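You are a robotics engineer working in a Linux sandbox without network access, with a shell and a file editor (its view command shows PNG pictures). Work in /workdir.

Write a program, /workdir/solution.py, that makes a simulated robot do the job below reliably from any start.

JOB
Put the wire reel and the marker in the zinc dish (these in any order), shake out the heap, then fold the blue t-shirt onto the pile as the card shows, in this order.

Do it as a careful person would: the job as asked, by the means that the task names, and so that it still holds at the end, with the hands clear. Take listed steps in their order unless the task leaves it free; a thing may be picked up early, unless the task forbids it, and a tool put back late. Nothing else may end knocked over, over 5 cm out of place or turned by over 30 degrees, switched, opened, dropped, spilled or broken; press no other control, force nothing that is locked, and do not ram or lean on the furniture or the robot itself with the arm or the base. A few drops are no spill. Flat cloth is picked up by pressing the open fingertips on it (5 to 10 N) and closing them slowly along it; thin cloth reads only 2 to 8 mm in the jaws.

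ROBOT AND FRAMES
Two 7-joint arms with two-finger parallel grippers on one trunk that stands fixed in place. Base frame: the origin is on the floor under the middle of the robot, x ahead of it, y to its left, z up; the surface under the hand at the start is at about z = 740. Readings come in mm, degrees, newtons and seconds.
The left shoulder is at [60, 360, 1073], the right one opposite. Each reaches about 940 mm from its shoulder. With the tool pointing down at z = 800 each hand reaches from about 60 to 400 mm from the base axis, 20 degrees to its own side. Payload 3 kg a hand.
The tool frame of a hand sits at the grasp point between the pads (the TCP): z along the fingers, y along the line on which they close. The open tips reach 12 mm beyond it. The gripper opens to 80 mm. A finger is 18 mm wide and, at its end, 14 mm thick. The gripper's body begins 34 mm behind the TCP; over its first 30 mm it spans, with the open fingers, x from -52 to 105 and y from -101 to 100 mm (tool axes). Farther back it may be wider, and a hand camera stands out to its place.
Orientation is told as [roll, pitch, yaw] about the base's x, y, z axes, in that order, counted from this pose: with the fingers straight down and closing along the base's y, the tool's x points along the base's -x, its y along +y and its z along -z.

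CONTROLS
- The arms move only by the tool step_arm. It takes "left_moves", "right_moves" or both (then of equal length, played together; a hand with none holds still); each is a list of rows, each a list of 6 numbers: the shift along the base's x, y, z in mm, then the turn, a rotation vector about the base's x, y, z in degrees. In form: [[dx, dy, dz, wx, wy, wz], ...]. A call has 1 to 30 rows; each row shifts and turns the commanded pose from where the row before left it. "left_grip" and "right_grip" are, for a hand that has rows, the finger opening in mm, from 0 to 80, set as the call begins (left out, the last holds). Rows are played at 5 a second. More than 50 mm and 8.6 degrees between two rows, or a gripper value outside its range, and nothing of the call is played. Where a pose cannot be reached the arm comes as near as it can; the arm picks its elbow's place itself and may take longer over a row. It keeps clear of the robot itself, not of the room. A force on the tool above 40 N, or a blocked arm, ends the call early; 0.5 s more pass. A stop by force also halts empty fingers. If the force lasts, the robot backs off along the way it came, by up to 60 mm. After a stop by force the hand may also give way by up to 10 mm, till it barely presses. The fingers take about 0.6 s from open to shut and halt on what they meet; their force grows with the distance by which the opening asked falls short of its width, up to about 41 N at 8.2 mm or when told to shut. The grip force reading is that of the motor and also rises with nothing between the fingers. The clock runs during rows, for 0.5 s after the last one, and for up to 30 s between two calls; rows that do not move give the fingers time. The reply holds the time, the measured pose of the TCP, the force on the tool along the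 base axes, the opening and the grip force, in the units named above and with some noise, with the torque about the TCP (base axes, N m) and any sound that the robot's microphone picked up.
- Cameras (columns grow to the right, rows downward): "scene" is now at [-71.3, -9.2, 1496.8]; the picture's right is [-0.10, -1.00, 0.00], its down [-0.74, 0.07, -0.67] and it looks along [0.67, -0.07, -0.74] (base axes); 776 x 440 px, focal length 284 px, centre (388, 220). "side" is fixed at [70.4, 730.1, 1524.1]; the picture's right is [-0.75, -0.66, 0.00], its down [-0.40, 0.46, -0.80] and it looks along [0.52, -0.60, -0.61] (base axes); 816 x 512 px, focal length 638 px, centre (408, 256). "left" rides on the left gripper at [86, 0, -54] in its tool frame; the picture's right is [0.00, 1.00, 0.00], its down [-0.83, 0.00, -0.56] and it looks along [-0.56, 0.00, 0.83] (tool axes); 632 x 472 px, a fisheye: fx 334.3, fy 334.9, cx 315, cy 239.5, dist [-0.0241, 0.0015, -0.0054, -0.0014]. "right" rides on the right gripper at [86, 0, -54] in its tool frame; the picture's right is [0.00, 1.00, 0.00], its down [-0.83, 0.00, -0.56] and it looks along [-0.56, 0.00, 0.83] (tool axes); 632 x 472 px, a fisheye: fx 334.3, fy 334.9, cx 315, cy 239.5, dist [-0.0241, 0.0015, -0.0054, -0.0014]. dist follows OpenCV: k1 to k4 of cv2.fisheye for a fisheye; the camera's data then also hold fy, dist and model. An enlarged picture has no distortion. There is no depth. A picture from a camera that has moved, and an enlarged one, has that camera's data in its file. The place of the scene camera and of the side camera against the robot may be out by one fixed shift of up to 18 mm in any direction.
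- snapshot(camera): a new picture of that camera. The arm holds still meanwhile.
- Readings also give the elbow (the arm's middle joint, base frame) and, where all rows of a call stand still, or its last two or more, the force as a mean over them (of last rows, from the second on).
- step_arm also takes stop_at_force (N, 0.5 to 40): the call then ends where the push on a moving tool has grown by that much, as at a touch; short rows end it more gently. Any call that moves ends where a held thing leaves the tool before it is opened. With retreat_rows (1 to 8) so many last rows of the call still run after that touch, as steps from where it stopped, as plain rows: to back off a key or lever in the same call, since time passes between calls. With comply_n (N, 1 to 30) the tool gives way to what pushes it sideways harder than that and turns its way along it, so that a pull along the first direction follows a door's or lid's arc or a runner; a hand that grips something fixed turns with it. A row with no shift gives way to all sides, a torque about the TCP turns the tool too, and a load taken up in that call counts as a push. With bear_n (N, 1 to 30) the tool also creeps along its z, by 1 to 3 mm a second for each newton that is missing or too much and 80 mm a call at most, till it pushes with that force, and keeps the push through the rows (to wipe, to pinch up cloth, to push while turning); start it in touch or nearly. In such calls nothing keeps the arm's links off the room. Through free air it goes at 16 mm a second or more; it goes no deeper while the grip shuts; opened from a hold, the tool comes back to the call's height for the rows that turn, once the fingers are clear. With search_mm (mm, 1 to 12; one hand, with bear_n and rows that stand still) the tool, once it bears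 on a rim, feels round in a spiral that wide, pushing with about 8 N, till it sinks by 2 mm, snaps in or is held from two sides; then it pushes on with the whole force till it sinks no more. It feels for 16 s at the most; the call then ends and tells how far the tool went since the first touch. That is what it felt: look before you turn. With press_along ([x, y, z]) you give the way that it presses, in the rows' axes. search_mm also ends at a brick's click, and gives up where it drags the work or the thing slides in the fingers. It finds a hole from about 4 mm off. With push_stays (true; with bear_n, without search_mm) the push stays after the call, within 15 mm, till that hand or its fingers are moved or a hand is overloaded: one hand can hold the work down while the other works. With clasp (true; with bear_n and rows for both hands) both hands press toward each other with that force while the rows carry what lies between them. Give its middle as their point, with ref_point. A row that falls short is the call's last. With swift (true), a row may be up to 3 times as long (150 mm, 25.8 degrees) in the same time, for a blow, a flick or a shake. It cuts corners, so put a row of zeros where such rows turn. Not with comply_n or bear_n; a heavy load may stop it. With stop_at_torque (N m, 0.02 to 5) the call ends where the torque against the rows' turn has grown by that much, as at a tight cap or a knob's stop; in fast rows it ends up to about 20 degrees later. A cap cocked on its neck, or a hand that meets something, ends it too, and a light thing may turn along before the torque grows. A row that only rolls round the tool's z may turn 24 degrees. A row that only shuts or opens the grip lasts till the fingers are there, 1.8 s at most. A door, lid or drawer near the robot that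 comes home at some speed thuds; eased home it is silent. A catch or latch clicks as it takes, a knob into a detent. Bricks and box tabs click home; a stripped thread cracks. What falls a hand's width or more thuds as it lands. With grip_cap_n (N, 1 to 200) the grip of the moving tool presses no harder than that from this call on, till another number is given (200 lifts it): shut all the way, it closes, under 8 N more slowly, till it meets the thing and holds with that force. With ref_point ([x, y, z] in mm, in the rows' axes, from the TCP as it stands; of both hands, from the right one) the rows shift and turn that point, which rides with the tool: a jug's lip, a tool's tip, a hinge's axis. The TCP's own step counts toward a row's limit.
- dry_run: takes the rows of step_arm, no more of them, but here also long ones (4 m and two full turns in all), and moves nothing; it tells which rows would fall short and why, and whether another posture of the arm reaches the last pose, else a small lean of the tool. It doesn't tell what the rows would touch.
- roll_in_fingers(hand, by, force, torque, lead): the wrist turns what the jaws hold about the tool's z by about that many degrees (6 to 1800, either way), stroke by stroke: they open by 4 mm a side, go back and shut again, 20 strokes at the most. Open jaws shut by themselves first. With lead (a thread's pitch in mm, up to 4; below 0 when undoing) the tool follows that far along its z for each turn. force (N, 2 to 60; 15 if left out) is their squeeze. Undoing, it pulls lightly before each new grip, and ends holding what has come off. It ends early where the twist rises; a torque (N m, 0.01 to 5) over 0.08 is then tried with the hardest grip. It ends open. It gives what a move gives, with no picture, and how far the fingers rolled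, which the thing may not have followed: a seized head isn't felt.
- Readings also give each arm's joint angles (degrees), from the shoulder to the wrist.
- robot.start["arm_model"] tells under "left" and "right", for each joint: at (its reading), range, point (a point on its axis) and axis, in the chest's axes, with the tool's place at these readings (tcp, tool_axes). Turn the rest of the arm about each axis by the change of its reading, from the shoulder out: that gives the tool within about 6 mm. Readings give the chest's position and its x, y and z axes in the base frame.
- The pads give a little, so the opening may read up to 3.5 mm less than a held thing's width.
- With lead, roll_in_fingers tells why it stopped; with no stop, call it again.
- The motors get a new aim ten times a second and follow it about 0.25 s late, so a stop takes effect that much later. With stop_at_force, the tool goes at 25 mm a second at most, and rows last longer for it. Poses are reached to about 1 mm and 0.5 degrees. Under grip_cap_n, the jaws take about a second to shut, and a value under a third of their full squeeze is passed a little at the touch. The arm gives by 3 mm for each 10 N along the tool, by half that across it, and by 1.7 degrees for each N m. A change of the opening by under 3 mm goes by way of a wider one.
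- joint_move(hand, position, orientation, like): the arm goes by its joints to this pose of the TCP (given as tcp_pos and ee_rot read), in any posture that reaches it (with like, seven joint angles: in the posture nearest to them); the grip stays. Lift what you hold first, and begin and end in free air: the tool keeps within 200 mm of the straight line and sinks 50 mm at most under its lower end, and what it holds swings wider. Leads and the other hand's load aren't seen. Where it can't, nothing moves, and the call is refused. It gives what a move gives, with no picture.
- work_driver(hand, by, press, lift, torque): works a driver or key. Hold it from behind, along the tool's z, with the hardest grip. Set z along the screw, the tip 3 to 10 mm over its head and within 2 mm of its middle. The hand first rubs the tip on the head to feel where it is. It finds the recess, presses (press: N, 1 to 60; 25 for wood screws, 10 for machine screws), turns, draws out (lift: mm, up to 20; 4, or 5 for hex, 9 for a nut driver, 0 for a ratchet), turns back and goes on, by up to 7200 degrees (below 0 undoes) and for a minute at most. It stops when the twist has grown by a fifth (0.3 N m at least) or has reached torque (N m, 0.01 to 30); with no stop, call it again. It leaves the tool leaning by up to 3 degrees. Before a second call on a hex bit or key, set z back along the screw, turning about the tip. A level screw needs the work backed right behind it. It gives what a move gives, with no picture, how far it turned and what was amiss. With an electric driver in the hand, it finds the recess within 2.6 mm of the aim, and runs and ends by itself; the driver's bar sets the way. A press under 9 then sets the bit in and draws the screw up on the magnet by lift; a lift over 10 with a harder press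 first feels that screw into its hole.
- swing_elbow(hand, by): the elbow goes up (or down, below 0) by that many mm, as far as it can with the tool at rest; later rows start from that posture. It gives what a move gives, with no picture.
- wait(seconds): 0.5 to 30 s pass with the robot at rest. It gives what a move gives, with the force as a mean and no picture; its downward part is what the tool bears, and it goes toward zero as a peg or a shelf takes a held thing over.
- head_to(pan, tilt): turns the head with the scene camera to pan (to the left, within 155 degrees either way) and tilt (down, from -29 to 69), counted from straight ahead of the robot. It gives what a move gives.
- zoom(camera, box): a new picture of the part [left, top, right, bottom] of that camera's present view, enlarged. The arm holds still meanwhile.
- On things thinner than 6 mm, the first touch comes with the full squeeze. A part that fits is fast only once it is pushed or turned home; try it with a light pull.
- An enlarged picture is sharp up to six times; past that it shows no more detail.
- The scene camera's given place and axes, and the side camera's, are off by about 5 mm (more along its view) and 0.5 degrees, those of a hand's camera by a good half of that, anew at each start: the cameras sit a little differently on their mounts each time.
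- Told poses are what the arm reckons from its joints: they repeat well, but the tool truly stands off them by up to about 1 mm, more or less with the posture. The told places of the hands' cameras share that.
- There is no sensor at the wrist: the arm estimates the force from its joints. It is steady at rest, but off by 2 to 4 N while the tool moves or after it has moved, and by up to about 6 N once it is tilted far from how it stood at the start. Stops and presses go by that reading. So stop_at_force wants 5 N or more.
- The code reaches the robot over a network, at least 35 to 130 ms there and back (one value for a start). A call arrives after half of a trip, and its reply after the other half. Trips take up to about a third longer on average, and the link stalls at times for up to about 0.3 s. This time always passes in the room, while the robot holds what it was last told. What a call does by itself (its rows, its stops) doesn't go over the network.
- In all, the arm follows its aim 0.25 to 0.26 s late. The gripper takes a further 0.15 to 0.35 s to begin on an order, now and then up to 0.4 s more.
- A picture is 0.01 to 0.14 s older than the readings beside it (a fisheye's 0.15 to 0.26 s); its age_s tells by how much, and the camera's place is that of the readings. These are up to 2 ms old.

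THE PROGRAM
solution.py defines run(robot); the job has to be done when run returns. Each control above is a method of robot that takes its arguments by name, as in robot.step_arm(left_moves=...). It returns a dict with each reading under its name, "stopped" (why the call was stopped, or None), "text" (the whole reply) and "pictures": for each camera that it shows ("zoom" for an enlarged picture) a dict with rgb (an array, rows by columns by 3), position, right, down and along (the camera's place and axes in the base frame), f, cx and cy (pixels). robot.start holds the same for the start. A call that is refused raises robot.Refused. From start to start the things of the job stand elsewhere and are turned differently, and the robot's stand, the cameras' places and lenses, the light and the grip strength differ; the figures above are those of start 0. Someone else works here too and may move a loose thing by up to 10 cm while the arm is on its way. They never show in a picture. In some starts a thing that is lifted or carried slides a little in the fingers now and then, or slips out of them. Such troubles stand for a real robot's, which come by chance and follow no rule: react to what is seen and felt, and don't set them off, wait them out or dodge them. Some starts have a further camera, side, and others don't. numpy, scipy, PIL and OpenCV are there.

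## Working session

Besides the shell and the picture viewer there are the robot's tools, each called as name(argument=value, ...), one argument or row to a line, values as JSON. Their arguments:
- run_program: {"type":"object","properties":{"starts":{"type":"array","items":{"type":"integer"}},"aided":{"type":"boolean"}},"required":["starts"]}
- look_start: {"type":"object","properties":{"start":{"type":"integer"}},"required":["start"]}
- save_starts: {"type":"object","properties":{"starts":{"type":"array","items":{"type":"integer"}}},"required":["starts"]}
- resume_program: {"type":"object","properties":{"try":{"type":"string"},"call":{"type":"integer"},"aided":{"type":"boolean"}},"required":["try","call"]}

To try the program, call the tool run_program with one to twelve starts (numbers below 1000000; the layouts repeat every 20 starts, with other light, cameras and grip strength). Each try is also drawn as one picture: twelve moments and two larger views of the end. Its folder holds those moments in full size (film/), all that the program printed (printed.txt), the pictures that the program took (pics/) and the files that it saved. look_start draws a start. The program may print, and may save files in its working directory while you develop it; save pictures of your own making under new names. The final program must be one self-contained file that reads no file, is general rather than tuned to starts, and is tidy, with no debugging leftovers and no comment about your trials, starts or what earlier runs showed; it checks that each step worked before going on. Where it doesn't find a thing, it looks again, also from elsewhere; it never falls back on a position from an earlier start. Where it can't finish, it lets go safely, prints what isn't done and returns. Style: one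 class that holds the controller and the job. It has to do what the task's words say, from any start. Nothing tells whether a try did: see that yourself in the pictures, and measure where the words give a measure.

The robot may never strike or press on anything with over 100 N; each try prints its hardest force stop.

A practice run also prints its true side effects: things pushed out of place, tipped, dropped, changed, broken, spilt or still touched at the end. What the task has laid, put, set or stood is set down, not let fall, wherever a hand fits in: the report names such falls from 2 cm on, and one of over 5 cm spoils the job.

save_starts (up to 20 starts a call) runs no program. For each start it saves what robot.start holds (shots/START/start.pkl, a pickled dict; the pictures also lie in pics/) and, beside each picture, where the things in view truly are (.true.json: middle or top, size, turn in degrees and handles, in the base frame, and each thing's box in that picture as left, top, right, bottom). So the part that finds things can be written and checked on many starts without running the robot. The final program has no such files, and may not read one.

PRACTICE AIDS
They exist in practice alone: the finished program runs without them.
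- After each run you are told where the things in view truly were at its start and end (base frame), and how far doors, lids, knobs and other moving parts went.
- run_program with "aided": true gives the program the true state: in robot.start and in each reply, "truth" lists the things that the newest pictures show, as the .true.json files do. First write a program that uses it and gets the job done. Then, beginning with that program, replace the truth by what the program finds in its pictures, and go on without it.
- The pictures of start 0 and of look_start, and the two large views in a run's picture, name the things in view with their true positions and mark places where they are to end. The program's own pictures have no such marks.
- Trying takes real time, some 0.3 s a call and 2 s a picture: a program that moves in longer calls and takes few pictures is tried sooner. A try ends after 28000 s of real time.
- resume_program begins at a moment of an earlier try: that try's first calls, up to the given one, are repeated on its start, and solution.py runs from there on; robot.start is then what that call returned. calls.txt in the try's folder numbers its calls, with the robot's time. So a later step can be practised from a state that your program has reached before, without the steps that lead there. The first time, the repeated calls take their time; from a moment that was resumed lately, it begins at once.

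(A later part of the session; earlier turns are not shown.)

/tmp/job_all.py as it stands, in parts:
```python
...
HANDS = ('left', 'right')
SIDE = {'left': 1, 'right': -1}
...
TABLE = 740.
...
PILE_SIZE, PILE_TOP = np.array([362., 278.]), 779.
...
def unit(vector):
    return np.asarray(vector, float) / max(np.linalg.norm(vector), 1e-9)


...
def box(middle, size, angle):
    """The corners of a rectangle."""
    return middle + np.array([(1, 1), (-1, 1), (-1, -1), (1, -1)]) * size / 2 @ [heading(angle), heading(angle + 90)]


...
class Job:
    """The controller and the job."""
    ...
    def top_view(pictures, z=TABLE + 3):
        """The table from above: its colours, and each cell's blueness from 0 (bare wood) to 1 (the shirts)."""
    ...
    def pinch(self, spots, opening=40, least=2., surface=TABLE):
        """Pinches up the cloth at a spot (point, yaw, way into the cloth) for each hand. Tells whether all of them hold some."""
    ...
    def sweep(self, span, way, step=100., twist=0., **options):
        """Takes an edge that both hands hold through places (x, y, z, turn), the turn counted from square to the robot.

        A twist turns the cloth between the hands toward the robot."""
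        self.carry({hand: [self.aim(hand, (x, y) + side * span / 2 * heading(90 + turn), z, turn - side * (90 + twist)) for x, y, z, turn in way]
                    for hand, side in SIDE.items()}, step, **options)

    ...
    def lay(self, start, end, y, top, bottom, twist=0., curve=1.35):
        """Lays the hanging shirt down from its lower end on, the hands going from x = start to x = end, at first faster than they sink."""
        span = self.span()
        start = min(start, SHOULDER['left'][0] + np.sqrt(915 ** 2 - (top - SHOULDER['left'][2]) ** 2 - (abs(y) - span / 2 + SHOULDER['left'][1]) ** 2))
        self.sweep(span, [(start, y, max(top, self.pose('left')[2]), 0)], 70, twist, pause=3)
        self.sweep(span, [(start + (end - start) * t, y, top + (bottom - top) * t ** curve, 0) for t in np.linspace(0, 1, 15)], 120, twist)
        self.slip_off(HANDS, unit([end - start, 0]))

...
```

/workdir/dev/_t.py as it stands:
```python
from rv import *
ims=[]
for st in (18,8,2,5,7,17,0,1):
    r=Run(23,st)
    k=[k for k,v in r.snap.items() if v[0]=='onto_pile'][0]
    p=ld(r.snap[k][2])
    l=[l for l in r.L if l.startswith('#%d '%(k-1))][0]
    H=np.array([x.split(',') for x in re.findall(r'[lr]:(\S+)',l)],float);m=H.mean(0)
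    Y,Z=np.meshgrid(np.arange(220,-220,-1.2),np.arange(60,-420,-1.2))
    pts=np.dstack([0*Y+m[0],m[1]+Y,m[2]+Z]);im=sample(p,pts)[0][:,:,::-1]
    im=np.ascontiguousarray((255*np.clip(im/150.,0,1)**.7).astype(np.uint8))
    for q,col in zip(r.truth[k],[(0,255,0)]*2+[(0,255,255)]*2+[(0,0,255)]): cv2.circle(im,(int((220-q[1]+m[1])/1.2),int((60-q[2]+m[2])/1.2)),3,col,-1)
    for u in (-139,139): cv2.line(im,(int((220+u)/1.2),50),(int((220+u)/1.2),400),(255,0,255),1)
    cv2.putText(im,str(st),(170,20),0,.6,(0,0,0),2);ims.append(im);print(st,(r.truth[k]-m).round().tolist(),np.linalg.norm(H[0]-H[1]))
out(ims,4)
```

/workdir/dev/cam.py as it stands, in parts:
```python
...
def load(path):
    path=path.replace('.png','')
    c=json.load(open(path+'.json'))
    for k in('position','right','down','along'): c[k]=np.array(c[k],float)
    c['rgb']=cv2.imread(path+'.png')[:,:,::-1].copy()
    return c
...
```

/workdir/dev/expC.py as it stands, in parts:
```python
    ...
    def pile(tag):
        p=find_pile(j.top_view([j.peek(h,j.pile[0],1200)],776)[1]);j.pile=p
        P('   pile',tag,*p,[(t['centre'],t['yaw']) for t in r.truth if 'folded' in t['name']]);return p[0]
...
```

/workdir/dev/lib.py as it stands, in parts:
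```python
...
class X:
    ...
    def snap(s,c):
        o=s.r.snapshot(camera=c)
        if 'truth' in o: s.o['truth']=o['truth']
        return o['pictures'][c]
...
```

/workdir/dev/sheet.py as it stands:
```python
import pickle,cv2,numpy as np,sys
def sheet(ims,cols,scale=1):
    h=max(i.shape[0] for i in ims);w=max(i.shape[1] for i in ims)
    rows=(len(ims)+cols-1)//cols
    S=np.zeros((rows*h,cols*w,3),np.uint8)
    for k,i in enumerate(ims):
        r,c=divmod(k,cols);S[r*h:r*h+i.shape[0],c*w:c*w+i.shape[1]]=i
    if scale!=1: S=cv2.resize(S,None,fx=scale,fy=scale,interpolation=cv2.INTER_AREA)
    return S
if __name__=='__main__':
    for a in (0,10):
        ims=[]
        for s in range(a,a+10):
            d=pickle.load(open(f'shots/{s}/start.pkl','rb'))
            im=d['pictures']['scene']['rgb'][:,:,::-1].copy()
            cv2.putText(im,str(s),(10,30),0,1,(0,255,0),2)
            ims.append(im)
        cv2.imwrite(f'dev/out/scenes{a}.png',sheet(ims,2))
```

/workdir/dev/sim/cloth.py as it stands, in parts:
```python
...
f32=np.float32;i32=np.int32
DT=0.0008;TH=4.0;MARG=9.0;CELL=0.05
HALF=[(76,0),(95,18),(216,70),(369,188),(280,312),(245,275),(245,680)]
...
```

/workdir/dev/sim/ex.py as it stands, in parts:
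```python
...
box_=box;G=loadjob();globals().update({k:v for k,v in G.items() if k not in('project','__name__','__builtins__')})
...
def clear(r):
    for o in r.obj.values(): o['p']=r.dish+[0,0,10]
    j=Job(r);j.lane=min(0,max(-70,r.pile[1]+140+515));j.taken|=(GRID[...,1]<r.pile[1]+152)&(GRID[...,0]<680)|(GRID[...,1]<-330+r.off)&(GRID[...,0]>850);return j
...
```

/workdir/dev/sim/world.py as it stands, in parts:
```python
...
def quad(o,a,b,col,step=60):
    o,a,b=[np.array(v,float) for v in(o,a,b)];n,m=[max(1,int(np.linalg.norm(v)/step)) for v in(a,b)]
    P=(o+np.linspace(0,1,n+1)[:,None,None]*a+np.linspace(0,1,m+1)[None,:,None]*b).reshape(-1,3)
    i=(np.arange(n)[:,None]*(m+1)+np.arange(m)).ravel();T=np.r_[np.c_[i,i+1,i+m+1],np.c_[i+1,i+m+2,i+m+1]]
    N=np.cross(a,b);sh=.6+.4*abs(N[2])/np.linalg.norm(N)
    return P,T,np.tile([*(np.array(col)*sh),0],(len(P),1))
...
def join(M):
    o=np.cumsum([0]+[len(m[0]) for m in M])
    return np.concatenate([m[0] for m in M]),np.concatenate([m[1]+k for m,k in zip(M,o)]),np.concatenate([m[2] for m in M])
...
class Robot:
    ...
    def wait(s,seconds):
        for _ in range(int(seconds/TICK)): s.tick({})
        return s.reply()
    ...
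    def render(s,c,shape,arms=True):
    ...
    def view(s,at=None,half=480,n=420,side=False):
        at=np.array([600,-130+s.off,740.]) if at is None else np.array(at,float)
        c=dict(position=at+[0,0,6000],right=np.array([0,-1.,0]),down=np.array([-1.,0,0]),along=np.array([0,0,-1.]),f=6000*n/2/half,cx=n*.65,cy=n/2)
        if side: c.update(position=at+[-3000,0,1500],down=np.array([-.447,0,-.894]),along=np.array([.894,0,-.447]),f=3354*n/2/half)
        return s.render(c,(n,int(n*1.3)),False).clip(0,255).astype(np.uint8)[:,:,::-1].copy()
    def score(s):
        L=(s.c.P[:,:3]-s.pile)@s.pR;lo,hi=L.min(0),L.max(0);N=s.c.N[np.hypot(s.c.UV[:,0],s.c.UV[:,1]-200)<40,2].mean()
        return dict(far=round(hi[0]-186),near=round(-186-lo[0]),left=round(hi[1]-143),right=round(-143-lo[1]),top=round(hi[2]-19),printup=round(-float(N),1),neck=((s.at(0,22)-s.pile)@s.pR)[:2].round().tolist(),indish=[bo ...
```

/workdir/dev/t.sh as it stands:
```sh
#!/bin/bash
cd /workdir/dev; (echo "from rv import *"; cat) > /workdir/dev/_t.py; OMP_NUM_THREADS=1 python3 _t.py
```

```bash
cd /workdir/dev/sim; sed -n 60,160p world.py | cut -c1-300; sed -n 281,286p world.py | cut -c1-300; cat /workdir/runs/023_start18/printed.txt | head; python3 - <<'E'
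import json,glob
f=sorted(glob.glob('/workdir/shots/0/*.true.json'));print(f[:1])
for t in (lambda d:d if isinstance(d,list) else d.get('things',d))(json.load(open(f[0]))):
    if 'shirt' in t['name'] or 'card' in t['name']: print(t)
E
```

```text
class Robot:
    Refused=Refused
    def __init__(s,start,aided=False,out=None,flat=None,slip=0,c=13):
        s.rng=g=np.random.default_rng(start);s.aided=aided;s.out=out;s.k=0;s.t=0;s.slip=slip;s.notes=[]
        d=pickle.load(open(f'/workdir/shots/{start%20}/start.pkl','rb'));tr={t['name']:t for t in json.load(open(f'/workdir/shots/{start%20}/pics/000_scene.true.json'))['things']}
        s.off=off={0:-100,8:-100,9:-100,16:-100,18:-100,4:-200}.get(start%20,0)
        s.arm={h:Arm(h) for h in HS};s.q={h:np.radians(d[h+'_joint angles']) for h in HS}
        s.p={};s.R={}
        for h in HS: s.p[h],s.R[h]=s.arm[h].fk(s.q[h])[:2]
        s.w={h:80. for h in HS};s.want=dict(s.w);s.pin={h:None for h in HS};s.held={h:None for h in HS};s.F={h:np.zeros(3) for h in HS};s.closing={h:None for h in HS}
        s.pan,s.tilt=d['head pan, tilt'];s.f=g.uniform(264,361);s.gain=g.uniform(.75,1.2)*g.uniform(.95,1.05,3)
        v=g.normal(size=3);s.err={'scene':(v/np.linalg.norm(v)*g.uniform(0,18)+g.normal(0,3,3),rv(g.normal(0,.005,3)))}
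        for h in HS: s.err[h]=(g.normal(0,1.6,3),rv(g.normal(0,.003,3)))
        s.obj={n:dict(p=np.array(tr.get(n,{'centre':p})['centre'],float),R=rz(tr.get(n,{'yaw':80})['yaw']),h=np.array(hh)) for n,p,hh in(('wire reel',[400,170+off,754],[24,24,14]),('marker',[420,-290+off,749],[55,9,9]))}
        s.pile=np.array([g.uniform(451,473),g.uniform(-576,-552)+off,760]);s.pR=rz(g.uniform(-1,2));s.dish=np.array([763,-525+off,744.])
        s.c=C=Cloth(c=c);C.keep=0;C.cmax=.06;C.mu=.45;s.awake=0
        s.fixed=[box([640,-110+off,700],[400,640,42]),box(s.pile,[186,143,21],s.pR),box([640,-800+off,1000],[600,50,500]),box([1110,0,1000],[50,1200,600]),box([-40,0,700],[200,600,42]),box([640,900+off,700],[400,330,42]),box([677,470+off,760],[85,85,30])]
        if flat is not None:
            x,y,a,face=flat;C.P[:,:3]=np.c_[340-C.UV[:,1],-C.UV[:,0]*face,C.P[:,2]*0]@rz(a).T+[x,y,742.1]
        else: s.heap(start,np.array(tr['blue t-shirt']['centre'][:2]))
        C.O[:]=C.P;normals(C.P,C.N,C.n,C.T,C.TU,len(C.T))
        o=off;M=[quad([240,-750+o,740],[800,0,0],[0,1280,0],(150,110,89),40),quad([1060,-750+o,0],[0,2500,0],[0,0,2500],(215,150,130)),quad([-500,-752+o,0],[1560,0,0],[0,0,2500],(190,130,112)),quad([-500,-750+o,0],[1560,0,0],[0,2500,0],(70,62,58),100),
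           quad([-300,-520,740],[460,0,0],[0,1040,0],(62,60,58)),quad([240,530+o,740],[800,0,0],[0,1200,0],(100,93,88)),quad([840,-700+o,742],[0,390,0],[120,0,280],(235,220,190)),quad([400,594+o,750],[320,0,0],[0,240,0],(225,170,90))]
        for k in range(4): M.append(quad([840+52+6,-400+o-k*85,742+135],[0,45,0],[25,0,60],(66,74,90)))
        M+=cube(np.array([677,470+o,760]),[85,85,30],rz(20),(190,70,60))+cube(s.dish-[0,0,2],[67,82,2],np.eye(3),(140,135,130))
        for a in(1,-1): M+=cube(s.dish+[a*66,0,10],[1,82,12],np.eye(3),(150,145,140))+cube(s.dish+[0,a*81,10],[67,1,12],np.eye(3),(150,145,140))
        M+=cube(s.pile+[8,0,-10],[180,143,10],s.pR,BLUE)+cube(s.pile+[-9,0,9],[177,143,9.5],s.pR,BLUE)
        P,T,A=quad(s.pile+s.pR@[-186,143,19],s.pR@[354,0,0],s.pR@[0,-286,0],BLUE,20);L=(P-s.pile)@s.pR;M.append((P,T,np.c_[-L[:,1],186-L[:,0],L[:,0]*0+1,L[:,0]*0+1]))
        s.room=join(M);s.start=s.reply();s.start['arm_model']=MODEL;s.start['pictures']={c:s.picture(c) for c in('scene',)+HS}
    def heap(s,start,xy):
        C=s.c;f=f'/workdir/dev/sim/heap{start%40}.npy'
        if not os.path.exists(f):
            g=np.random.default_rng(start%40);C.P[:,:3]=np.c_[C.UV[:,0],C.UV[:,1],C.P[:,2]*0+1400];p=np.argsort(np.linalg.norm(C.UV-C.UV[g.integers(C.n)],axis=1))[:4]
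            C.P[:,:2]-=C.P[p,:2].mean(0);C.O[:]=C.P;B=box([0,0,700],[900,900,42]);a=C.P[p,:3].copy();C.damp=1-4*DT;ph=g.uniform(0,7,2)
            for k in range(230): z=max(0,k-70)/160;C.advance(24,B,p,a+[40*np.sin(z*9+ph[0])*min(1,z*5),40*np.sin(z*7+ph[1])*min(1,z*5),400-990*z] if k else a+[0,0,0]) if k else C.P.__iadd__(np.array([0,0,400,0],f32)) is None or C.O.__iadd__(np.array([0,0,400,0],f32))
            for k in range(30): C.advance(24,B)
            P=C.P[:,:3].copy();P[:,:2]-=(P[:,:2].max(0)+P[:,:2].min(0))/2;P[:,:2]*=np.minimum(1,220/np.ptp(P[:,:2],axis=0));P[:,2]=742+(P[:,2]-742)*140/(P[:,2].max()-742);np.save(f,P);C.damp=1-.8*DT
        C.P[:,:3]=np.load(f)+[*xy,0]
    def under(s,p,cloth=True):
        z=740 if 240<p[0]<1040 or p[0]<160 else 0
        L=(p-s.pile)@s.pR
        if abs(L[0])<190 and abs(L[1])<147: z=779
        if cloth:
            m=(np.hypot(*(s.c.P[:,:2]-p[:2]).T)<20)&(s.c.P[:,2]<p[2]+10);z+=min(14,m.sum()/6.4*2)
        return z
    def floor(s,h,p,R):
        """lowest height of the TCP"""
        w=s.w[h]/2;tips=np.array([[a*9,b*(w+e),12] for a in(1,-1) for b in(1,-1) for e in(0,10)]+[[a,b,-34] for a in(-40,40) for b in(-100,100)]+[[105,0,-54]])@R.T
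        t=tips[tips[:,2].argmin()];return s.under(p+t*[1,0,0])-t[2]
    def tick(s,pose):
        C=s.c;B=list(s.fixed);pins=[];tg=[]
        for h in HS:
            p0=s.p[h]
            if h in pose: s.p[h],s.R[h]=pose[h]
            p,R=s.p[h],s.R[h];s.fingers(h)
            if s.held[h]: n,lp,lR=s.held[h];s.obj[n].update(p=p+R@lp,R=R@lR)
            if s.awake<=0 and h in pose and np.linalg.norm(C.P[:,:3]-p,axis=1).min()<15 and s.want[h]<s.w[h]: s.awake=1
            if s.pin[h] is not None:
                i,a,b,t0=s.pin[h];f=min(1,(s.t-t0)/.6);pins.append(i);tg.append((a+(b-a)*f)@R.T+p);s.awake=1.2
                if s.slip and p[2]>830 and s.rng.random()<s.slip*TICK: s.pin[h]=None;s.w[h]=0;s.slipped=True;s.notes.append(f'slip {h} {s.t:.0f}')
            elif p[2]>790:
                for e in(1,-1): B.append(box(p0+R@[0,e*(s.w[h]/2+9),-14],[10,9,22],R,.3,(p-p0)/24))
            B.append(box(p0+R@[0,0,-80],[34,100,42],R,.3,(p-p0)/24))
        if s.awake>0:
            C.advance(24,np.concatenate(B),np.concatenate(pins) if pins else None,np.concatenate(tg) if pins else None)
            if C.speed/DT<60: s.awake-=TICK
            else: s.awake-=TICK/3
        s.t+=TICK
        for h in HS: s.F[h]=np.zeros(3)
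        if len(pins)==2:
            d=s.p['left']-s.p['right'];L=np.linalg.norm(d);G=np.linalg.norm(C.UV[pins[0]][:,None]-C.UV[pins[1]],axis=2).min();D=np.linalg.norm(tg[0][:,None]-tg[1],axis=2).min()
            F=max(0,D-G*1.01-3)*.35;s.F={'left':-d/L*F,'right':d/L*F}
            if F>35: h=HS[s.rng.integers(2)];s.pin[h]=None;s.w[h]=0;s.notes.append(f'torn out {h} {s.t:.0f}')
    def fingers(s,h):
        w,want,p,R,C=s.w[h],s.want[h],s.p[h],s.R[h],s.c
        if want>w+.5:
            if s.pin[h] is not None and want>8: s.pin[h]=None;s.awake=1.2
            if s.held[h]:
                o=s.obj[s.held[h][0]];z=(744 if abs(o['p']-s.dish)[:2].max()<70 else 740)+o['h'][2];s.notes.append(f"set {s.held[h][0]} fall {o['p'][2]-z:.0f}");o['p'][2]=z;s.held[h]=None
            s.w[h]=min(want,w+130*TICK);s.closing[h]=None
        elif want<w-.01:
            if s.closing[h] is None:
                s.closing[h]=0
                for n,o in s.obj.items():
                    L=(o['p']-p)@R
                    if abs(L[0])<o['h'][0]*.8 and abs(L[1])<w/2 and abs(L[2])<20: L[1]=0;s.held[h]=(n,L,R.T@o['R']);s.closing[h]=o['h'][1]*2-1
                if want<8 and not s.held[h] and s.pin[h] is None:
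                    L=(C.P[:,:3].astype(float)-p)@R;press=p[2]<s.floor(h,p,R)+3
                    if press:
                        up=R.T@[0,0,1];ax=np.cross([0,1,0],up);ax/=np.linalg.norm(ax);hh=(L-[0,0,12])@up;m=(abs((L-[0,0,12])@ax)<12)&(abs(L[:,1])<w/2+7)&(hh<45)
                    else: m=(abs(L[:,0])<12)&(abs(L[:,1])<w/2+3)&(L[:,2]<14)&(L[:,2]>-34)
                    i=np.nonzero(m)[0]
                    if len(i):
                        a=L[i];b=a.copy()
                        if press:
                            hh=np.clip(hh[i]-hh[i].min(),0,14);y=a[:,1];lo,hi=y.min(),y.max();tent=np.minimum(y-lo if lo<-w/2+10 else 99,hi-y if hi>w/2-10 else 99)+0*y
                            if tent.min()<90: b[:,1]=y*.15+np.sign(y)*hh*.7;b+=up*(tent*.8)[:,None]
                            else: i=i[:0]
                        else: b[:,1]=(a[:,1]-a[:,1].mean())*min(1,10/(np.ptp(a[:,1])+.1))
                    if len(i): s.pin[h]=(i,a,b,s.t);s.closing[h]=min(9,2+len(i)*.12)
            s.w[h]=max(want,s.closing[h],w-130*TICK)
    def view(s,at=None,half=480,n=420,side=False):
        at=np.array([600,-130+s.off,740.]) if at is None else np.array(at,float)
        c=dict(position=at+[0,0,6000],right=np.array([0,-1.,0]),down=np.array([-1.,0,0]),along=np.array([0,0,-1.]),f=6000*n/2/half,cx=n*.65,cy=n/2)
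        if side: c.update(position=at+[-3000,0,1500],down=np.array([-.447,0,-.894]),along=np.array([.894,0,-.447]),f=3354*n/2/half)
        return s.render(c,(n,int(n*1.3)),False).clip(0,255).astype(np.uint8)[:,:,::-1].copy()
    def score(s):
[]Traceback (most recent call last):
  File "<stdin>", line 3, in <module>
IndexError: list index out of range
```

```bash
cd /workdir/dev/sim; cat > pk.py <<'E'
from ex import *
def fold(P,pt,n,R,z0=742):
    n=unit(n);d=(P[:,:2]-pt)@n;rho=np.maximum(R-(P[:,2]-z0),1.5);m=d>0;th=np.minimum(d/rho,np.pi)
    x=rho*np.sin(th)-np.maximum(d-np.pi*rho,0);P[m,:2]+=np.outer(x-d,n)[m];P[m,2]=(z0+R-rho*np.cos(th))[m]
def settle(r,t=.8):
    C=r.c;C.O[:]=C.P;d=C.damp;C.damp=1-25*DT;r.awake=9;r.wait(t);C.damp=d;r.awake=1;r.wait(.5)
def packet(st=18,c=16,top=(135,135),hem=(135,135),L=340,do_hem=True):
    r=Robot(st,c=c,flat=(520,0,180,1));C=r.c;C.keep=4;C.cmax=.3;P=C.P[:,:3].astype(float)
    P[:,2]=742.1+2+C.UV[:,2]*2*(-1 if FLIP else 1)
    for k,s in enumerate((1,-1)):
        a,b=np.array([180,s*(top[k]-4.)]),np.array([860,s*(hem[k]-4.)]);t=b-a
        fold(P,a,np.array([-t[1],t[0]])*s,6+k*4.);C.P[:,:3]=P;settle(r,.5);P=C.P[:,:3].astype(float)
    if do_hem:
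        fold(P,np.array([180+L-10,0]),[1,0],P[:,2].max()-742+2);C.P[:,:3]=P;settle(r,1.)
    return r
FLIP=True
def prep(r):
    j=clear(r);j.robot=r;d=-340-r.pile[1];r.pile[1]+=d;r.pile[0]=465;r.fixed[1]=box_(r.pile,[186,143,21],r.pR);j.pile=(r.pile[:2]-[12,0],np.array([345,275]),0)
    P_=r.room[0];k=(P_[:,0]<670)&(P_[:,2]>739)&(P_[:,2]<780)&(np.arange(len(P_))>len(P_)-900)&(P_[:,1]<-300+r.off)&(P_[:,0]>250);P_[k,1]+=d
    return j
def widths(r):
    P=r.c.P;return [(round(P[m,1].max()-r.pile[1]),round(P[m,1].min()-r.pile[1])) for x in (-150,-75,0,75,140) for m in [abs(P[:,0]-r.pile[0]-x)<22] if m.any()]
def hangview(r,at,n=200):
    c=dict(position=np.array(at)+[-6000,0,0],right=np.array([0,-1.,0]),down=np.array([0,0,-1.]),along=np.array([1.,0,0]),f=6000*n/500,cx=n/2,cy=n/2)
    room=r.room;r.room=join([quad([1060,-750,0],[0,2500,0],[0,0,2500],(215,150,130))]);im=r.render(c,(n,n),False);r.room=room
    return (255*(im.clip(0,255)/255)**.6).astype(np.uint8)[:,:,::-1].copy()
def tv(r,at,n=200): return (255*(r.view(at=at,half=250,n=n)[:,int(.15*n):int(1.15*n)]/255)**.6).astype(np.uint8)
if __name__=='__main__':
  ims=[]
  for cfg in eval(sys.argv[2]):
    span,top,hem,c=cfg
    r=packet(c=c,top=(top,top),hem=(hem,hem));j=prep(r);ims.append(tv(r,(360,0,740)))
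    far=r.c.P[:,0].max();back=np.array([-1.,0])
    j.pinch({h:(np.array([far-12,SIDE[h]*span/2]),-90*SIDE[h],back) for h in HANDS},44,2.,TABLE+10)
    length=far-180;x=far-10
    j.sweep(span,[(x-10,0,850,0),(x-70,0,1020,0),(x-100,0,PILE_TOP+length+35,0)],70);r.wait(1)
    ims.append(hangview(r,(x-100,0,980)));hc=[r.at(s*245,680).round()[1] for s in (1,-1)]
    near=r.pile[0]-length/2
    j.lay(near+length+15,near+28,r.pile[1],PILE_TOP+length-20,PILE_TOP+42,curve=1.2);r.wait(1)
    ims.append(tv(r,(465,-340,740)));s=r.score();print(cfg,hc,widths(r),s['far'],s['near'],s['top'],s['printup'],flush=True)
  cv2.imwrite(f'/workdir/dev/out/a{sys.argv[1]}.png',sheet(ims,6))
E
export OMP_NUM_THREADS=1; (time python3 pk.py 1 "[(240,135,135,16),(200,135,135,16),(170,135,135,16),(140,135,135,16)]") 2>&1 | tail -8 & python3 pk.py 2 "[(240,135,105,16),(200,135,105,16),(170,135,105,16),(140,135,105,16)]"; wait; cd ../out; python3 -c "
import cv2,numpy as np
cv2.imwrite('a.png',np.vstack([cv2.imread('a1.png'),cv2.imread('a2.png')]))"
```

```text
(240, 135, 105, 16) [np.float64(-14.0), np.float64(-69.0)] [(142, -138), (171, -161), (176, -181), (169, -195), (99, -107)] 0 6 30 -1.0
(200, 135, 105, 16) [np.float64(0.0), np.float64(-12.0)] [(132, -132), (156, -139), (162, -143), (160, -140), (96, -121)] -48 13 28 -1.0
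(170, 135, 105, 16) [np.float64(34.0), np.float64(-24.0)] [(107, -126), (136, -126), (151, -145), (164, -154), (152, -154)] 16 -22 51 -0.9
(140, 135, 105, 16) [np.float64(19.0), np.float64(-6.0)] [(123, -131), (136, -142), (144, -154), (152, -154), (104, -96)] -43 13 26 -1.0
(240, 135, 135, 16) [np.float64(72.0), np.float64(-52.0)] [(146, -136), (149, -146), (153, -150), (153, -150), (126, -102)] -36 13 26 -1.0
(200, 135, 135, 16) [np.float64(72.0), np.float64(-50.0)] [(145, -137), (148, -148), (154, -150), (154, -134), (114, -101)] -38 17 32 -1.0
(170, 135, 135, 16) [np.float64(55.0), np.float64(-44.0)] [(140, -139), (143, -149), (145, -152), (147, -148), (110, -94)] -43 17 32 -1.0
(140, 135, 135, 16) [np.float64(51.0), np.float64(-43.0)] [(142, -136), (141, -141), (139, -140), (137, -134), (120, -108)] -34 14 27 -1.0

real	0m25.785s
user	0m24.637s
sys	0m0.164s
```

View /workdir/dev/out/a.png

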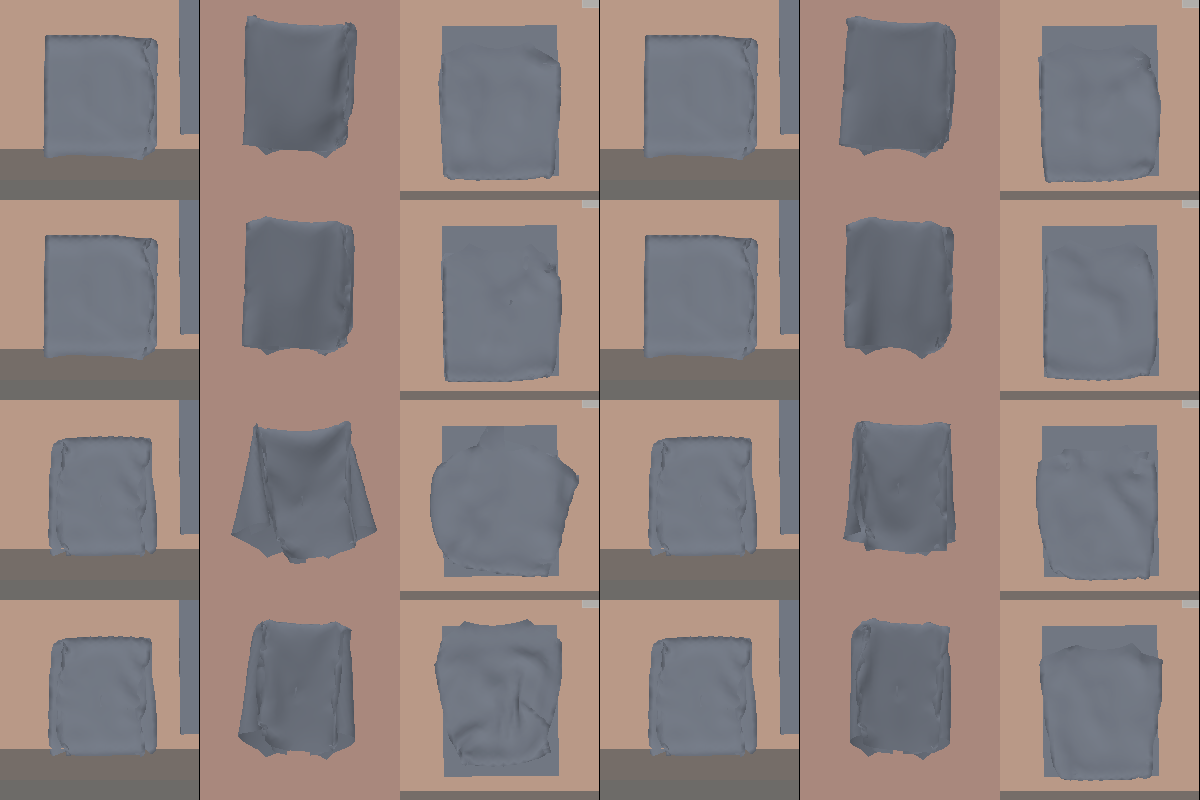

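```bash
cd /workdir/dev/sim; sed -i 's/^DT=0.0008;TH=4.0;/import os\nDT=0.0008;TH=float(os.environ.get("TH",4.0));/' cloth.py; grep -n "cache\|hash" jit.py | head -5; python3 - <<'E'
s=open('pk.py').read()
s=s.replace("fold(P,a,np.array([-t[1],t[0]])*s,6+k*4.)","fold(P,a-[0,s*(8+k*8)],np.array([-t[1],t[0]])*s,11+k*6.)").replace("P[:,2]=742.1+2+C.UV[:,2]*2*(-1 if FLIP else 1)","P[:,2]=742.1+TH/2+C.UV[:,2]*TH/2*(-1 if FLIP else 1)")
s=s.replace("np.array([180+L-10,0]),[1,0],P[:,2].max()-742+2)","np.array([180+L-22,0]),[1,0],P[:,2].max()-742+10)")
s=s.replace("span,top,hem,c=cfg","span,top,hem,c,outer=cfg")
s=s.replace("    length=far-180","""    if outer:
        for h in HANDS:
            i,a,b,t0=r.pin[h];k=abs(r.c.UV[i,0])<top;r.pin[h]=(i[k],a[k],b[k],t0)
    length=far-180""").replace("r.at(s*245,680).round()[1]","round(r.at(s*245,680)[1])")
open('pk.py','w').write(s)
E
cat > j2.sh <<'E'
#!/bin/bash
# two halves in parallel
export OMP_NUM_THREADS=1; python3 $1 1 "$2" > /tmp/o1 2>&1 & python3 $1 2 "$3" > /tmp/o2 2>&1; wait; cat /tmp/o1 /tmp/o2; cd ../out; python3 -c "
import cv2,numpy as np
cv2.imwrite('a.png',np.vstack([cv2.imread('a1.png'),cv2.imread('a2.png')]))"
E
chmod +x j2.sh; TH=3 ./j2.sh pk.py "[(s,135,135,10,1) for s in (240,200,170,140)]" "[(s,135,135,10,0) for s in (240,200,170,140)]"
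```

```text
(240, 135, 135, 10, 1) [102, -44] [(131, -136), (140, -134), (141, -123), (141, -117), (117, -49)] -39 17 35 -1.0
(200, 135, 135, 10, 1) [103, -75] [(126, -119), (137, -132), (141, -127), (138, -128), (106, -109)] -37 16 35 -1.0
(170, 135, 135, 10, 1) [93, -65] [(113, -98), (129, -116), (138, -128), (136, -134), (99, -88)] -42 16 34 -1.0
(140, 135, 135, 10, 1) [76, -72] [(105, -87), (128, -112), (128, -117), (131, -126), (103, -90)] -41 2 36 -0.9
(240, 135, 135, 10, 0) [89, -44] [(134, -140), (132, -138), (136, -135), (148, -129), (93, -89)] -46 20 29 -1.0
(200, 135, 135, 10, 0) [92, -54] [(139, -136), (145, -132), (144, -130), (138, -128), (119, -95)] -38 21 28 -1.0
(170, 135, 135, 10, 0) [59, -49] [(134, -132), (139, -136), (140, -140), (136, -136), (103, -48)] -43 20 41 -1.0
(140, 135, 135, 10, 0) [44, -42] [(124, -110), (131, -126), (128, -124), (120, -115), (109, -103)] 4 -1 45 -0.9
```

View /workdir/dev/out/a.png

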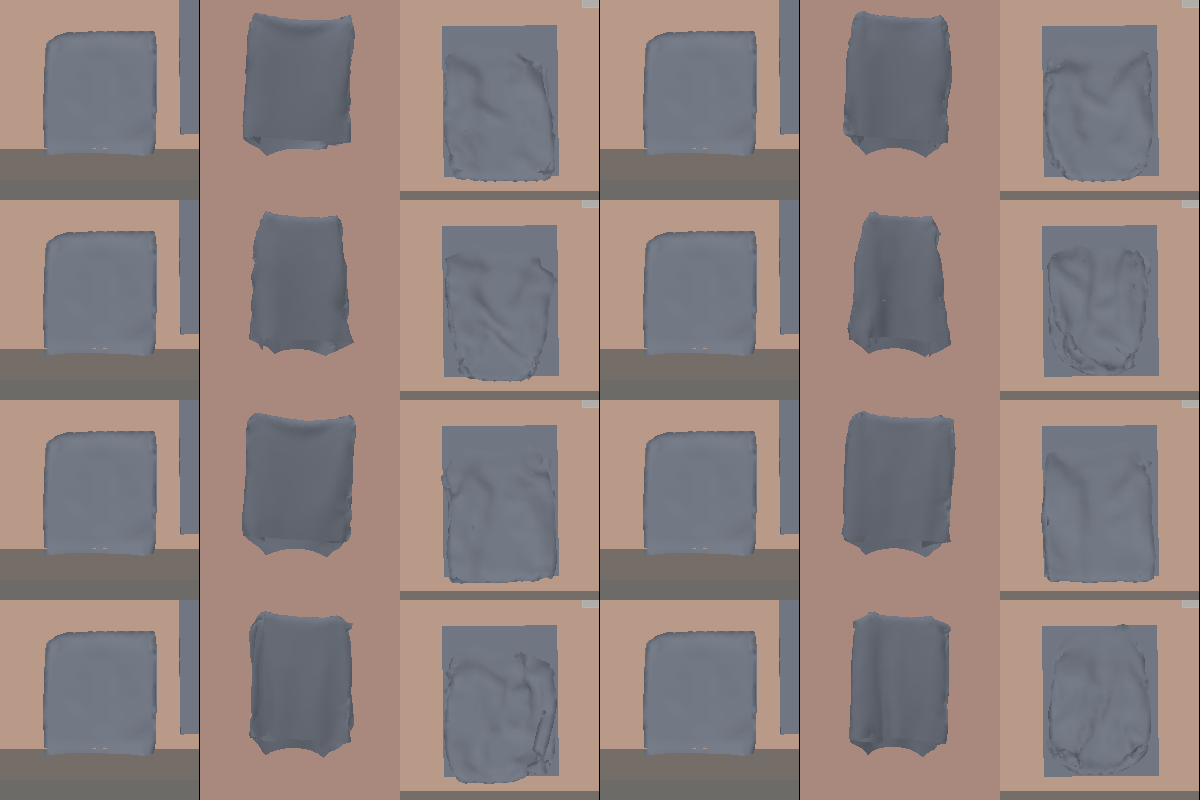

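```bash
cd /workdir/dev/sim; TH=3 ./j2.sh pk.py "[(s,135,135,21,1) for s in (240,200,170,140)]" "[(s,135,135,21,0) for s in (240,200,170,140)]"; cd ..; ./t.sh <<'E'
ims=[]
for st in (18,8,2,1):
    r=Run(23,st);k=[k for k,v in r.snap.items() if v[0]=='peek' and v[1]=='left'][0]
    ims.append(r.img(k,(160,600),(-220,220),2.2,755))
    k=[k for k,v in r.snap.items() if v[0]=='fold_hem'][0]
    im=cv2.imread(r.snap[k][2])[130:340,280:490];ims.append(cv2.resize((255*np.clip(im/170.,0,1)**.7).astype(np.uint8),(387,387),interpolation=cv2.INTER_CUBIC))
out(ims,4,'b')
E
```

```text
(240, 135, 135, 21, 1) [66, -51] [(131, -128), (143, -139), (147, -137), (152, -137), (154, -140)] -33 5 24 -1.0
(200, 135, 135, 21, 1) [84, -67] [(121, -119), (139, -125), (149, -136), (161, -141), (164, -116)] -26 7 25 -1.0
(170, 135, 135, 21, 1) [80, -82] [(110, -98), (121, -117), (127, -133), (136, -136), (143, -133)] 19 -18 35 -1.0
(140, 135, 135, 21, 1) [75, -100] [(87, -97), (113, -113), (121, -136), (140, -149), (155, -153)] 20 -16 30 -1.0
(240, 135, 135, 21, 0) [106, -45] [(146, -137), (167, -138), (183, -135), (201, -132), (159, -129)] -43 18 23 -1.0
(200, 135, 135, 21, 0) [56, -31] [(144, -135), (147, -136), (148, -138), (147, -138), (131, -126)] -40 10 25 -1.0
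(170, 135, 135, 21, 0) [52, -29] [(142, -138), (149, -140), (158, -139), (160, -135), (115, -131)] -44 10 26 -1.0
(140, 135, 135, 21, 0) [46, -22] [(143, -135), (146, -137), (145, -139), (146, -137), (135, -106)] -42 12 22 -1.0
```

View /workdir/dev/out/a.png

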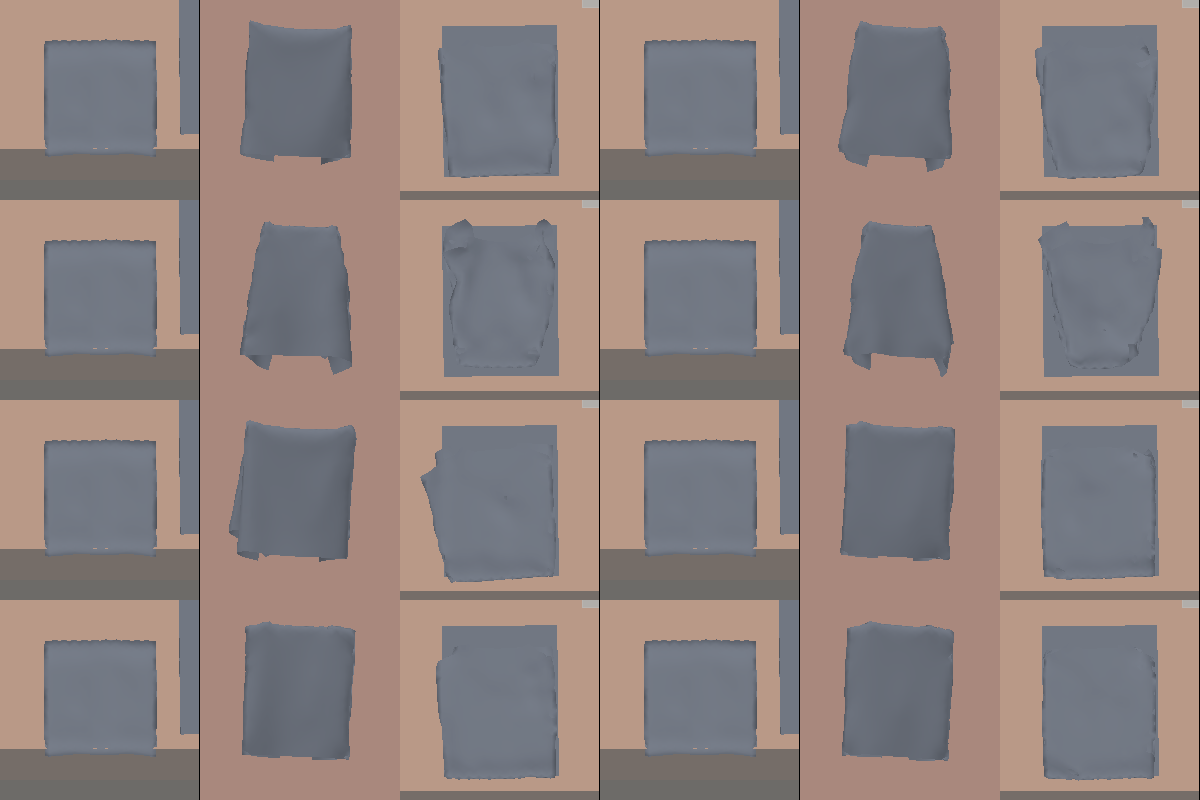

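View /workdir/dev/out/b.png

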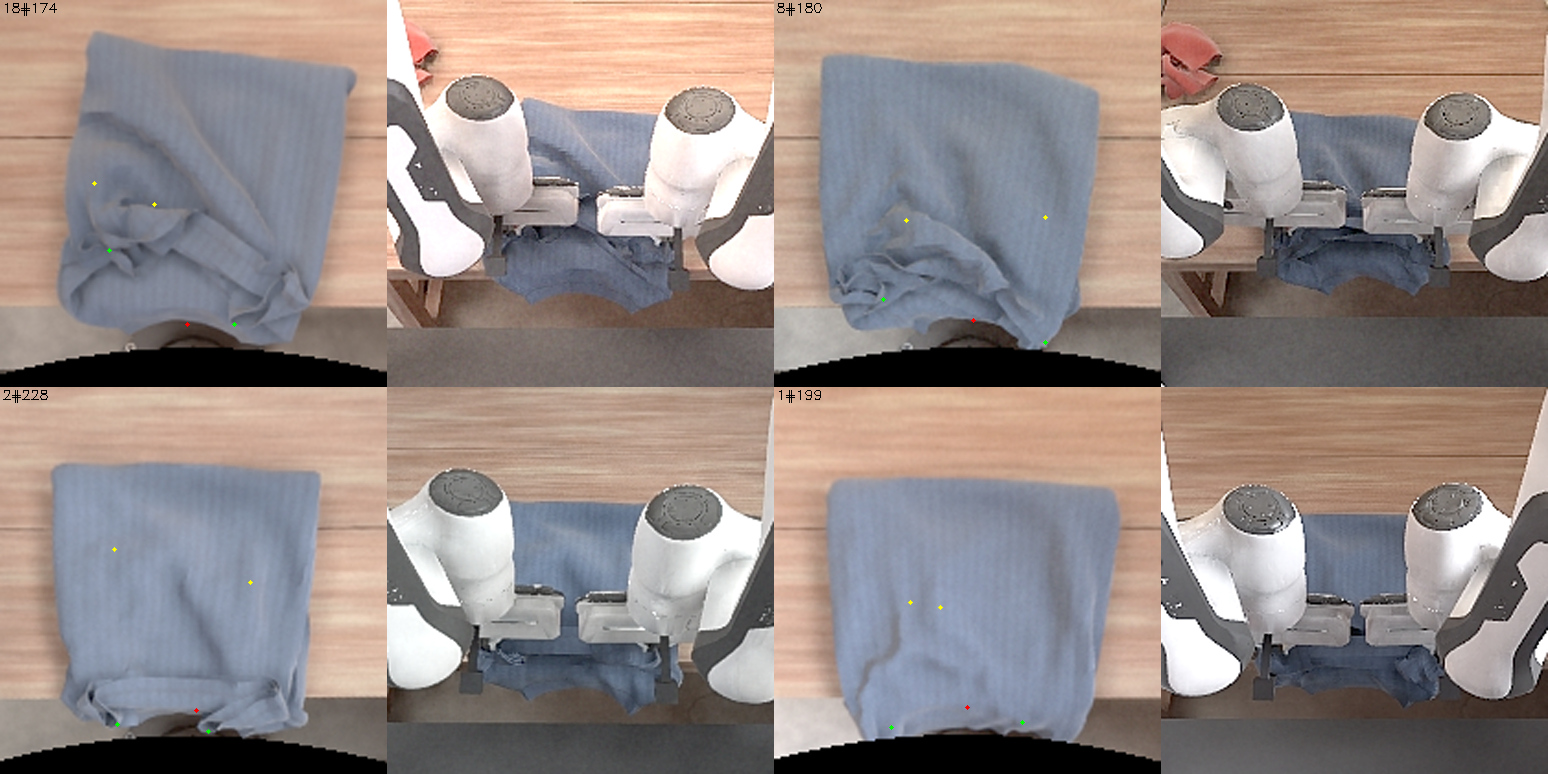

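```bash
cd /workdir/dev; python3 - <<'E'
import json,glob
for s in (18,1,5,8):
  seen=set()
  for f in sorted(glob.glob(f'/workdir/shots/{s}/pics/*.true.json')):
    for t in json.load(open(f))['things']:
        if ('shirt' in t['name'] or 'card' in t['name'] or 'pile' in t['name']):
            t.pop('box',0);k=json.dumps(t)
            if k not in seen: print(s,k[:420])
            seen.add(k)
E
ls /workdir/runs/023_start18 /workdir/runs/023_start18/film
```

```text
18 {"name": "blue t-shirt", "centre": [541.0, -136.0, 784.0], "corners": [[396.0, -71.0, 747.0], [469.0, -245.0, 750.0], [616.0, -200.0, 801.0], [611.0, -47.0, 743.0]], "top_z": 884.0, "own_corners": [[533.0, -43.0, 743.0], [559.0, -147.0, 742.0], [415.0, -56.0, 752.0], [600.0, -68.0, 741.0]], "lies_open": 0.12, "neck": [509.0, -246.0, 744.0]}
1 {"name": "blue t-shirt", "centre": [496.0, -53.0, 784.0], "corners": [[420.0, 10.0, 802.0], [425.0, -143.0, 743.0], [640.0, -119.0, 747.0], [567.0, 55.0, 750.0]], "top_z": 884.0, "own_corners": [[503.0, -147.0, 743.0], [477.0, -43.0, 742.0], [621.0, -134.0, 752.0], [436.0, -122.0, 741.0]], "lies_open": 0.12, "neck": [527.0, 56.0, 744.0]}
5 {"name": "blue t-shirt", "centre": [541.0, -36.0, 784.0], "corners": [[396.0, 29.0, 747.0], [469.0, -145.0, 750.0], [616.0, -100.0, 801.0], [611.0, 53.0, 743.0]], "top_z": 884.0, "own_corners": [[533.0, 57.0, 743.0], [559.0, -47.0, 742.0], [415.0, 44.0, 752.0], [600.0, 32.0, 741.0]], "lies_open": 0.12, "neck": [509.0, -146.0, 744.0]}
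8 {"name": "blue t-shirt", "centre": [496.0, -153.0, 784.0], "corners": [[420.0, -90.0, 802.0], [425.0, -243.0, 743.0], [640.0, -219.0, 747.0], [567.0, -45.0, 750.0]], "top_z": 884.0, "own_corners": [[503.0, -247.0, 743.0], [477.0, -143.0, 742.0], [621.0, -234.0, 752.0], [436.0, -222.0, 741.0]], "lies_open": 0.12, "neck": [527.0, -44.0, 744.0]}
/workdir/runs/023_start18:
calls.txt
film
film.png
log.txt
pics
printed.txt
solution.py

/workdir/runs/023_start18/film:
00_0s.png
01_25s.png
02_47s.png
03_80s.png
04_99s.png
05_111s.png
06_139s.png
07_160s.png
08_181s.png
09_227s.png
10_276s.png
11_327s.png
```

```bash
cd /workdir; grep -rl "folded blue" shots runs --include=*.json 2>/dev/null | head -3; python3 - <<'E'
import json,glob
n=0;seen=set()
for f in sorted(glob.glob('/workdir/shots/*/pics/*.true.json')):
    for t in json.load(open(f))['things']:
        if 'folded' in t['name'] or 'pile' in t['name']:
            t.pop('box',0);k=json.dumps(t)
            if k not in seen and len(seen)<14: print(f.split('/')[3],k[:300]);seen.add(k)
E
cd dev; ./t.sh <<'E'
r=Run(23,1);ims=[]
print({k:v[:2] for k,v in r.snap.items() if k>196})
pts=np.r_[box(np.array([453,-361.]),np.array([362,278]),0),box(np.array([470,-358.]),np.array([362,278]),-2)]
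ims.append(r.img(214,(220,720),(-600,-120),2,776,marks=False,pts=pts))
p=ld(r.snap[220][2]);c,b=Job.top_view([p],776);r.snap[220]=('x','scene',r.snap[220][2]);ims.append(r.img(220,(220,720),(-600,-120),2,776,marks=False,pts=pts))
for st,k in ((18,207),):
    im=cv2.imread(Run(23,st).snap[k][2])[::-1,::-1][100:472];ims.append((255*np.clip(im/180.,0,1)**.7).astype(np.uint8))
out(ims,3)
E
```

```text
{197: ('overlook<look', 'right'), 199: ('peek', 'left'), 202: ('peek<measure_pile', 'right'), 204: ('peek<measure_pile', 'right'), 214: ('peek<measure_pile', 'right'), 220: ('onto_pile', 'scene'), 229: ('overlook<look', 'left'), 230: ('overlook<look', 'right')}
```

View /workdir/dev/out/a.png

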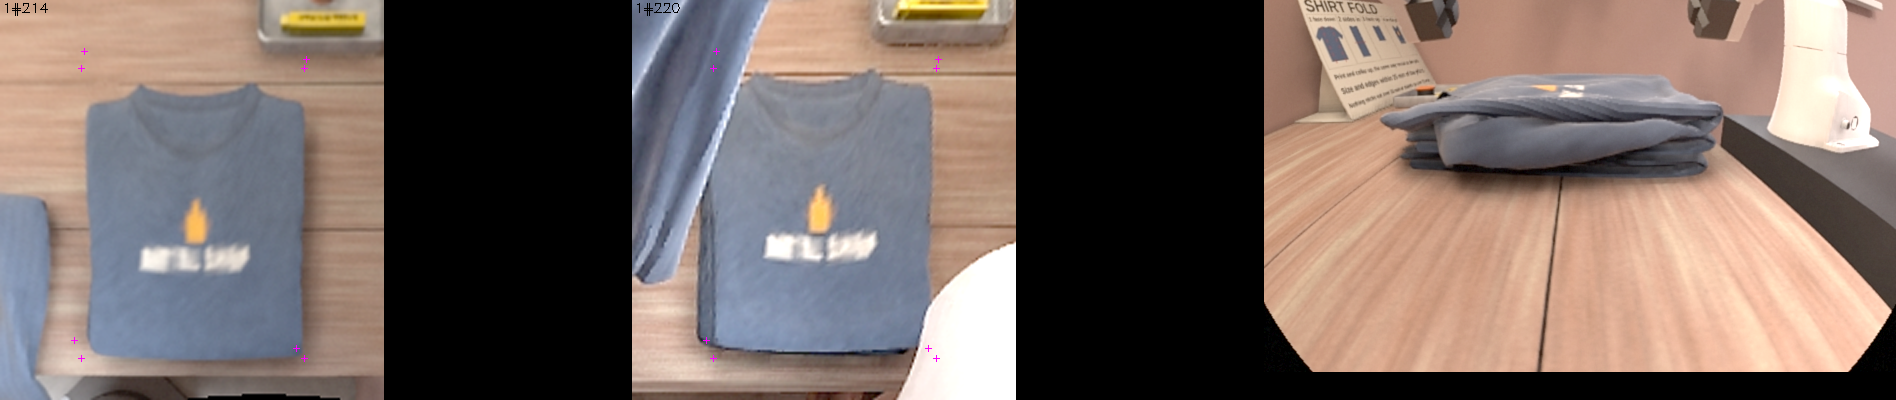

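```bash
cd /workdir; grep -rh "folded blue" runs/*/printed.txt runs/*/log.txt 2>/dev/null | cut -c1-600 | head -5; grep -rl "folded\|shirt pile" runs/*/pics/*.json shots/*/pics/*.json start0 2>/dev/null | head; ls runs/023_start1/pics | tail -5; grep -rn "362\|372" dev/*.py | head
```

```text
    j.snapshot('right');t=r.thing('folded blue t-shirt');P('   pile',t['centre'],t['yaw']);return np.array(t['centre'])
[{'name': 'folded blue t-shirt', 'centre': [472.0, -576.0, 769.0], 'size': [286.0, 372.0, 20.0], 'yaw': -89.0, 'tilt': 0, 'foot_top_z': [760.0, 779.0]}, {'name': 'folded blue t-shirt', 'centre': [490.0, -571.0, 749.0], 'size': [286.0, 372.0, 20.0], 'yaw': -91.0, 'tilt': 0, 'foot_top_z': [736.0, 762.0]}]
[{'name': 'folded blue t-shirt', 'centre': [473.0, -576.0, 769.0], 'size': [286.0, 372.0, 20.0], 'yaw': -89.0, 'tilt': 0, 'foot_top_z': [760.0, 779.0]}, {'name': 'folded blue t-shirt', 'centre': [490.0, -571.0, 749.0], 'size': [286.0, 372.0, 20.0], 'yaw': -91.0, 'tilt': 0, 'foot_top_z': [736.0, 762.0]}]
[{'name': 'folded blue t-shirt', 'centre': [473.0, -608.0, 769.0], 'size': [286.0, 372.0, 20.0], 'yaw': -90.0, 'tilt': 0, 'foot_top_z': [760.0, 779.0]}, {'name': 'folded blue t-shirt', 'centre': [490.0, -605.0, 749.0], 'size': [286.0, 372.0, 20.0], 'yaw': -91.0, 'tilt': 0, 'foot_top_z': [736.0, 762.0]}]
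252_scene.png
261_left.json
261_left.png
262_right.json
262_right.png
dev/_t.py:4:pts=np.r_[box(np.array([453,-361.]),np.array([362,278]),0),box(np.array([470,-358.]),np.array([362,278]),-2)]
```

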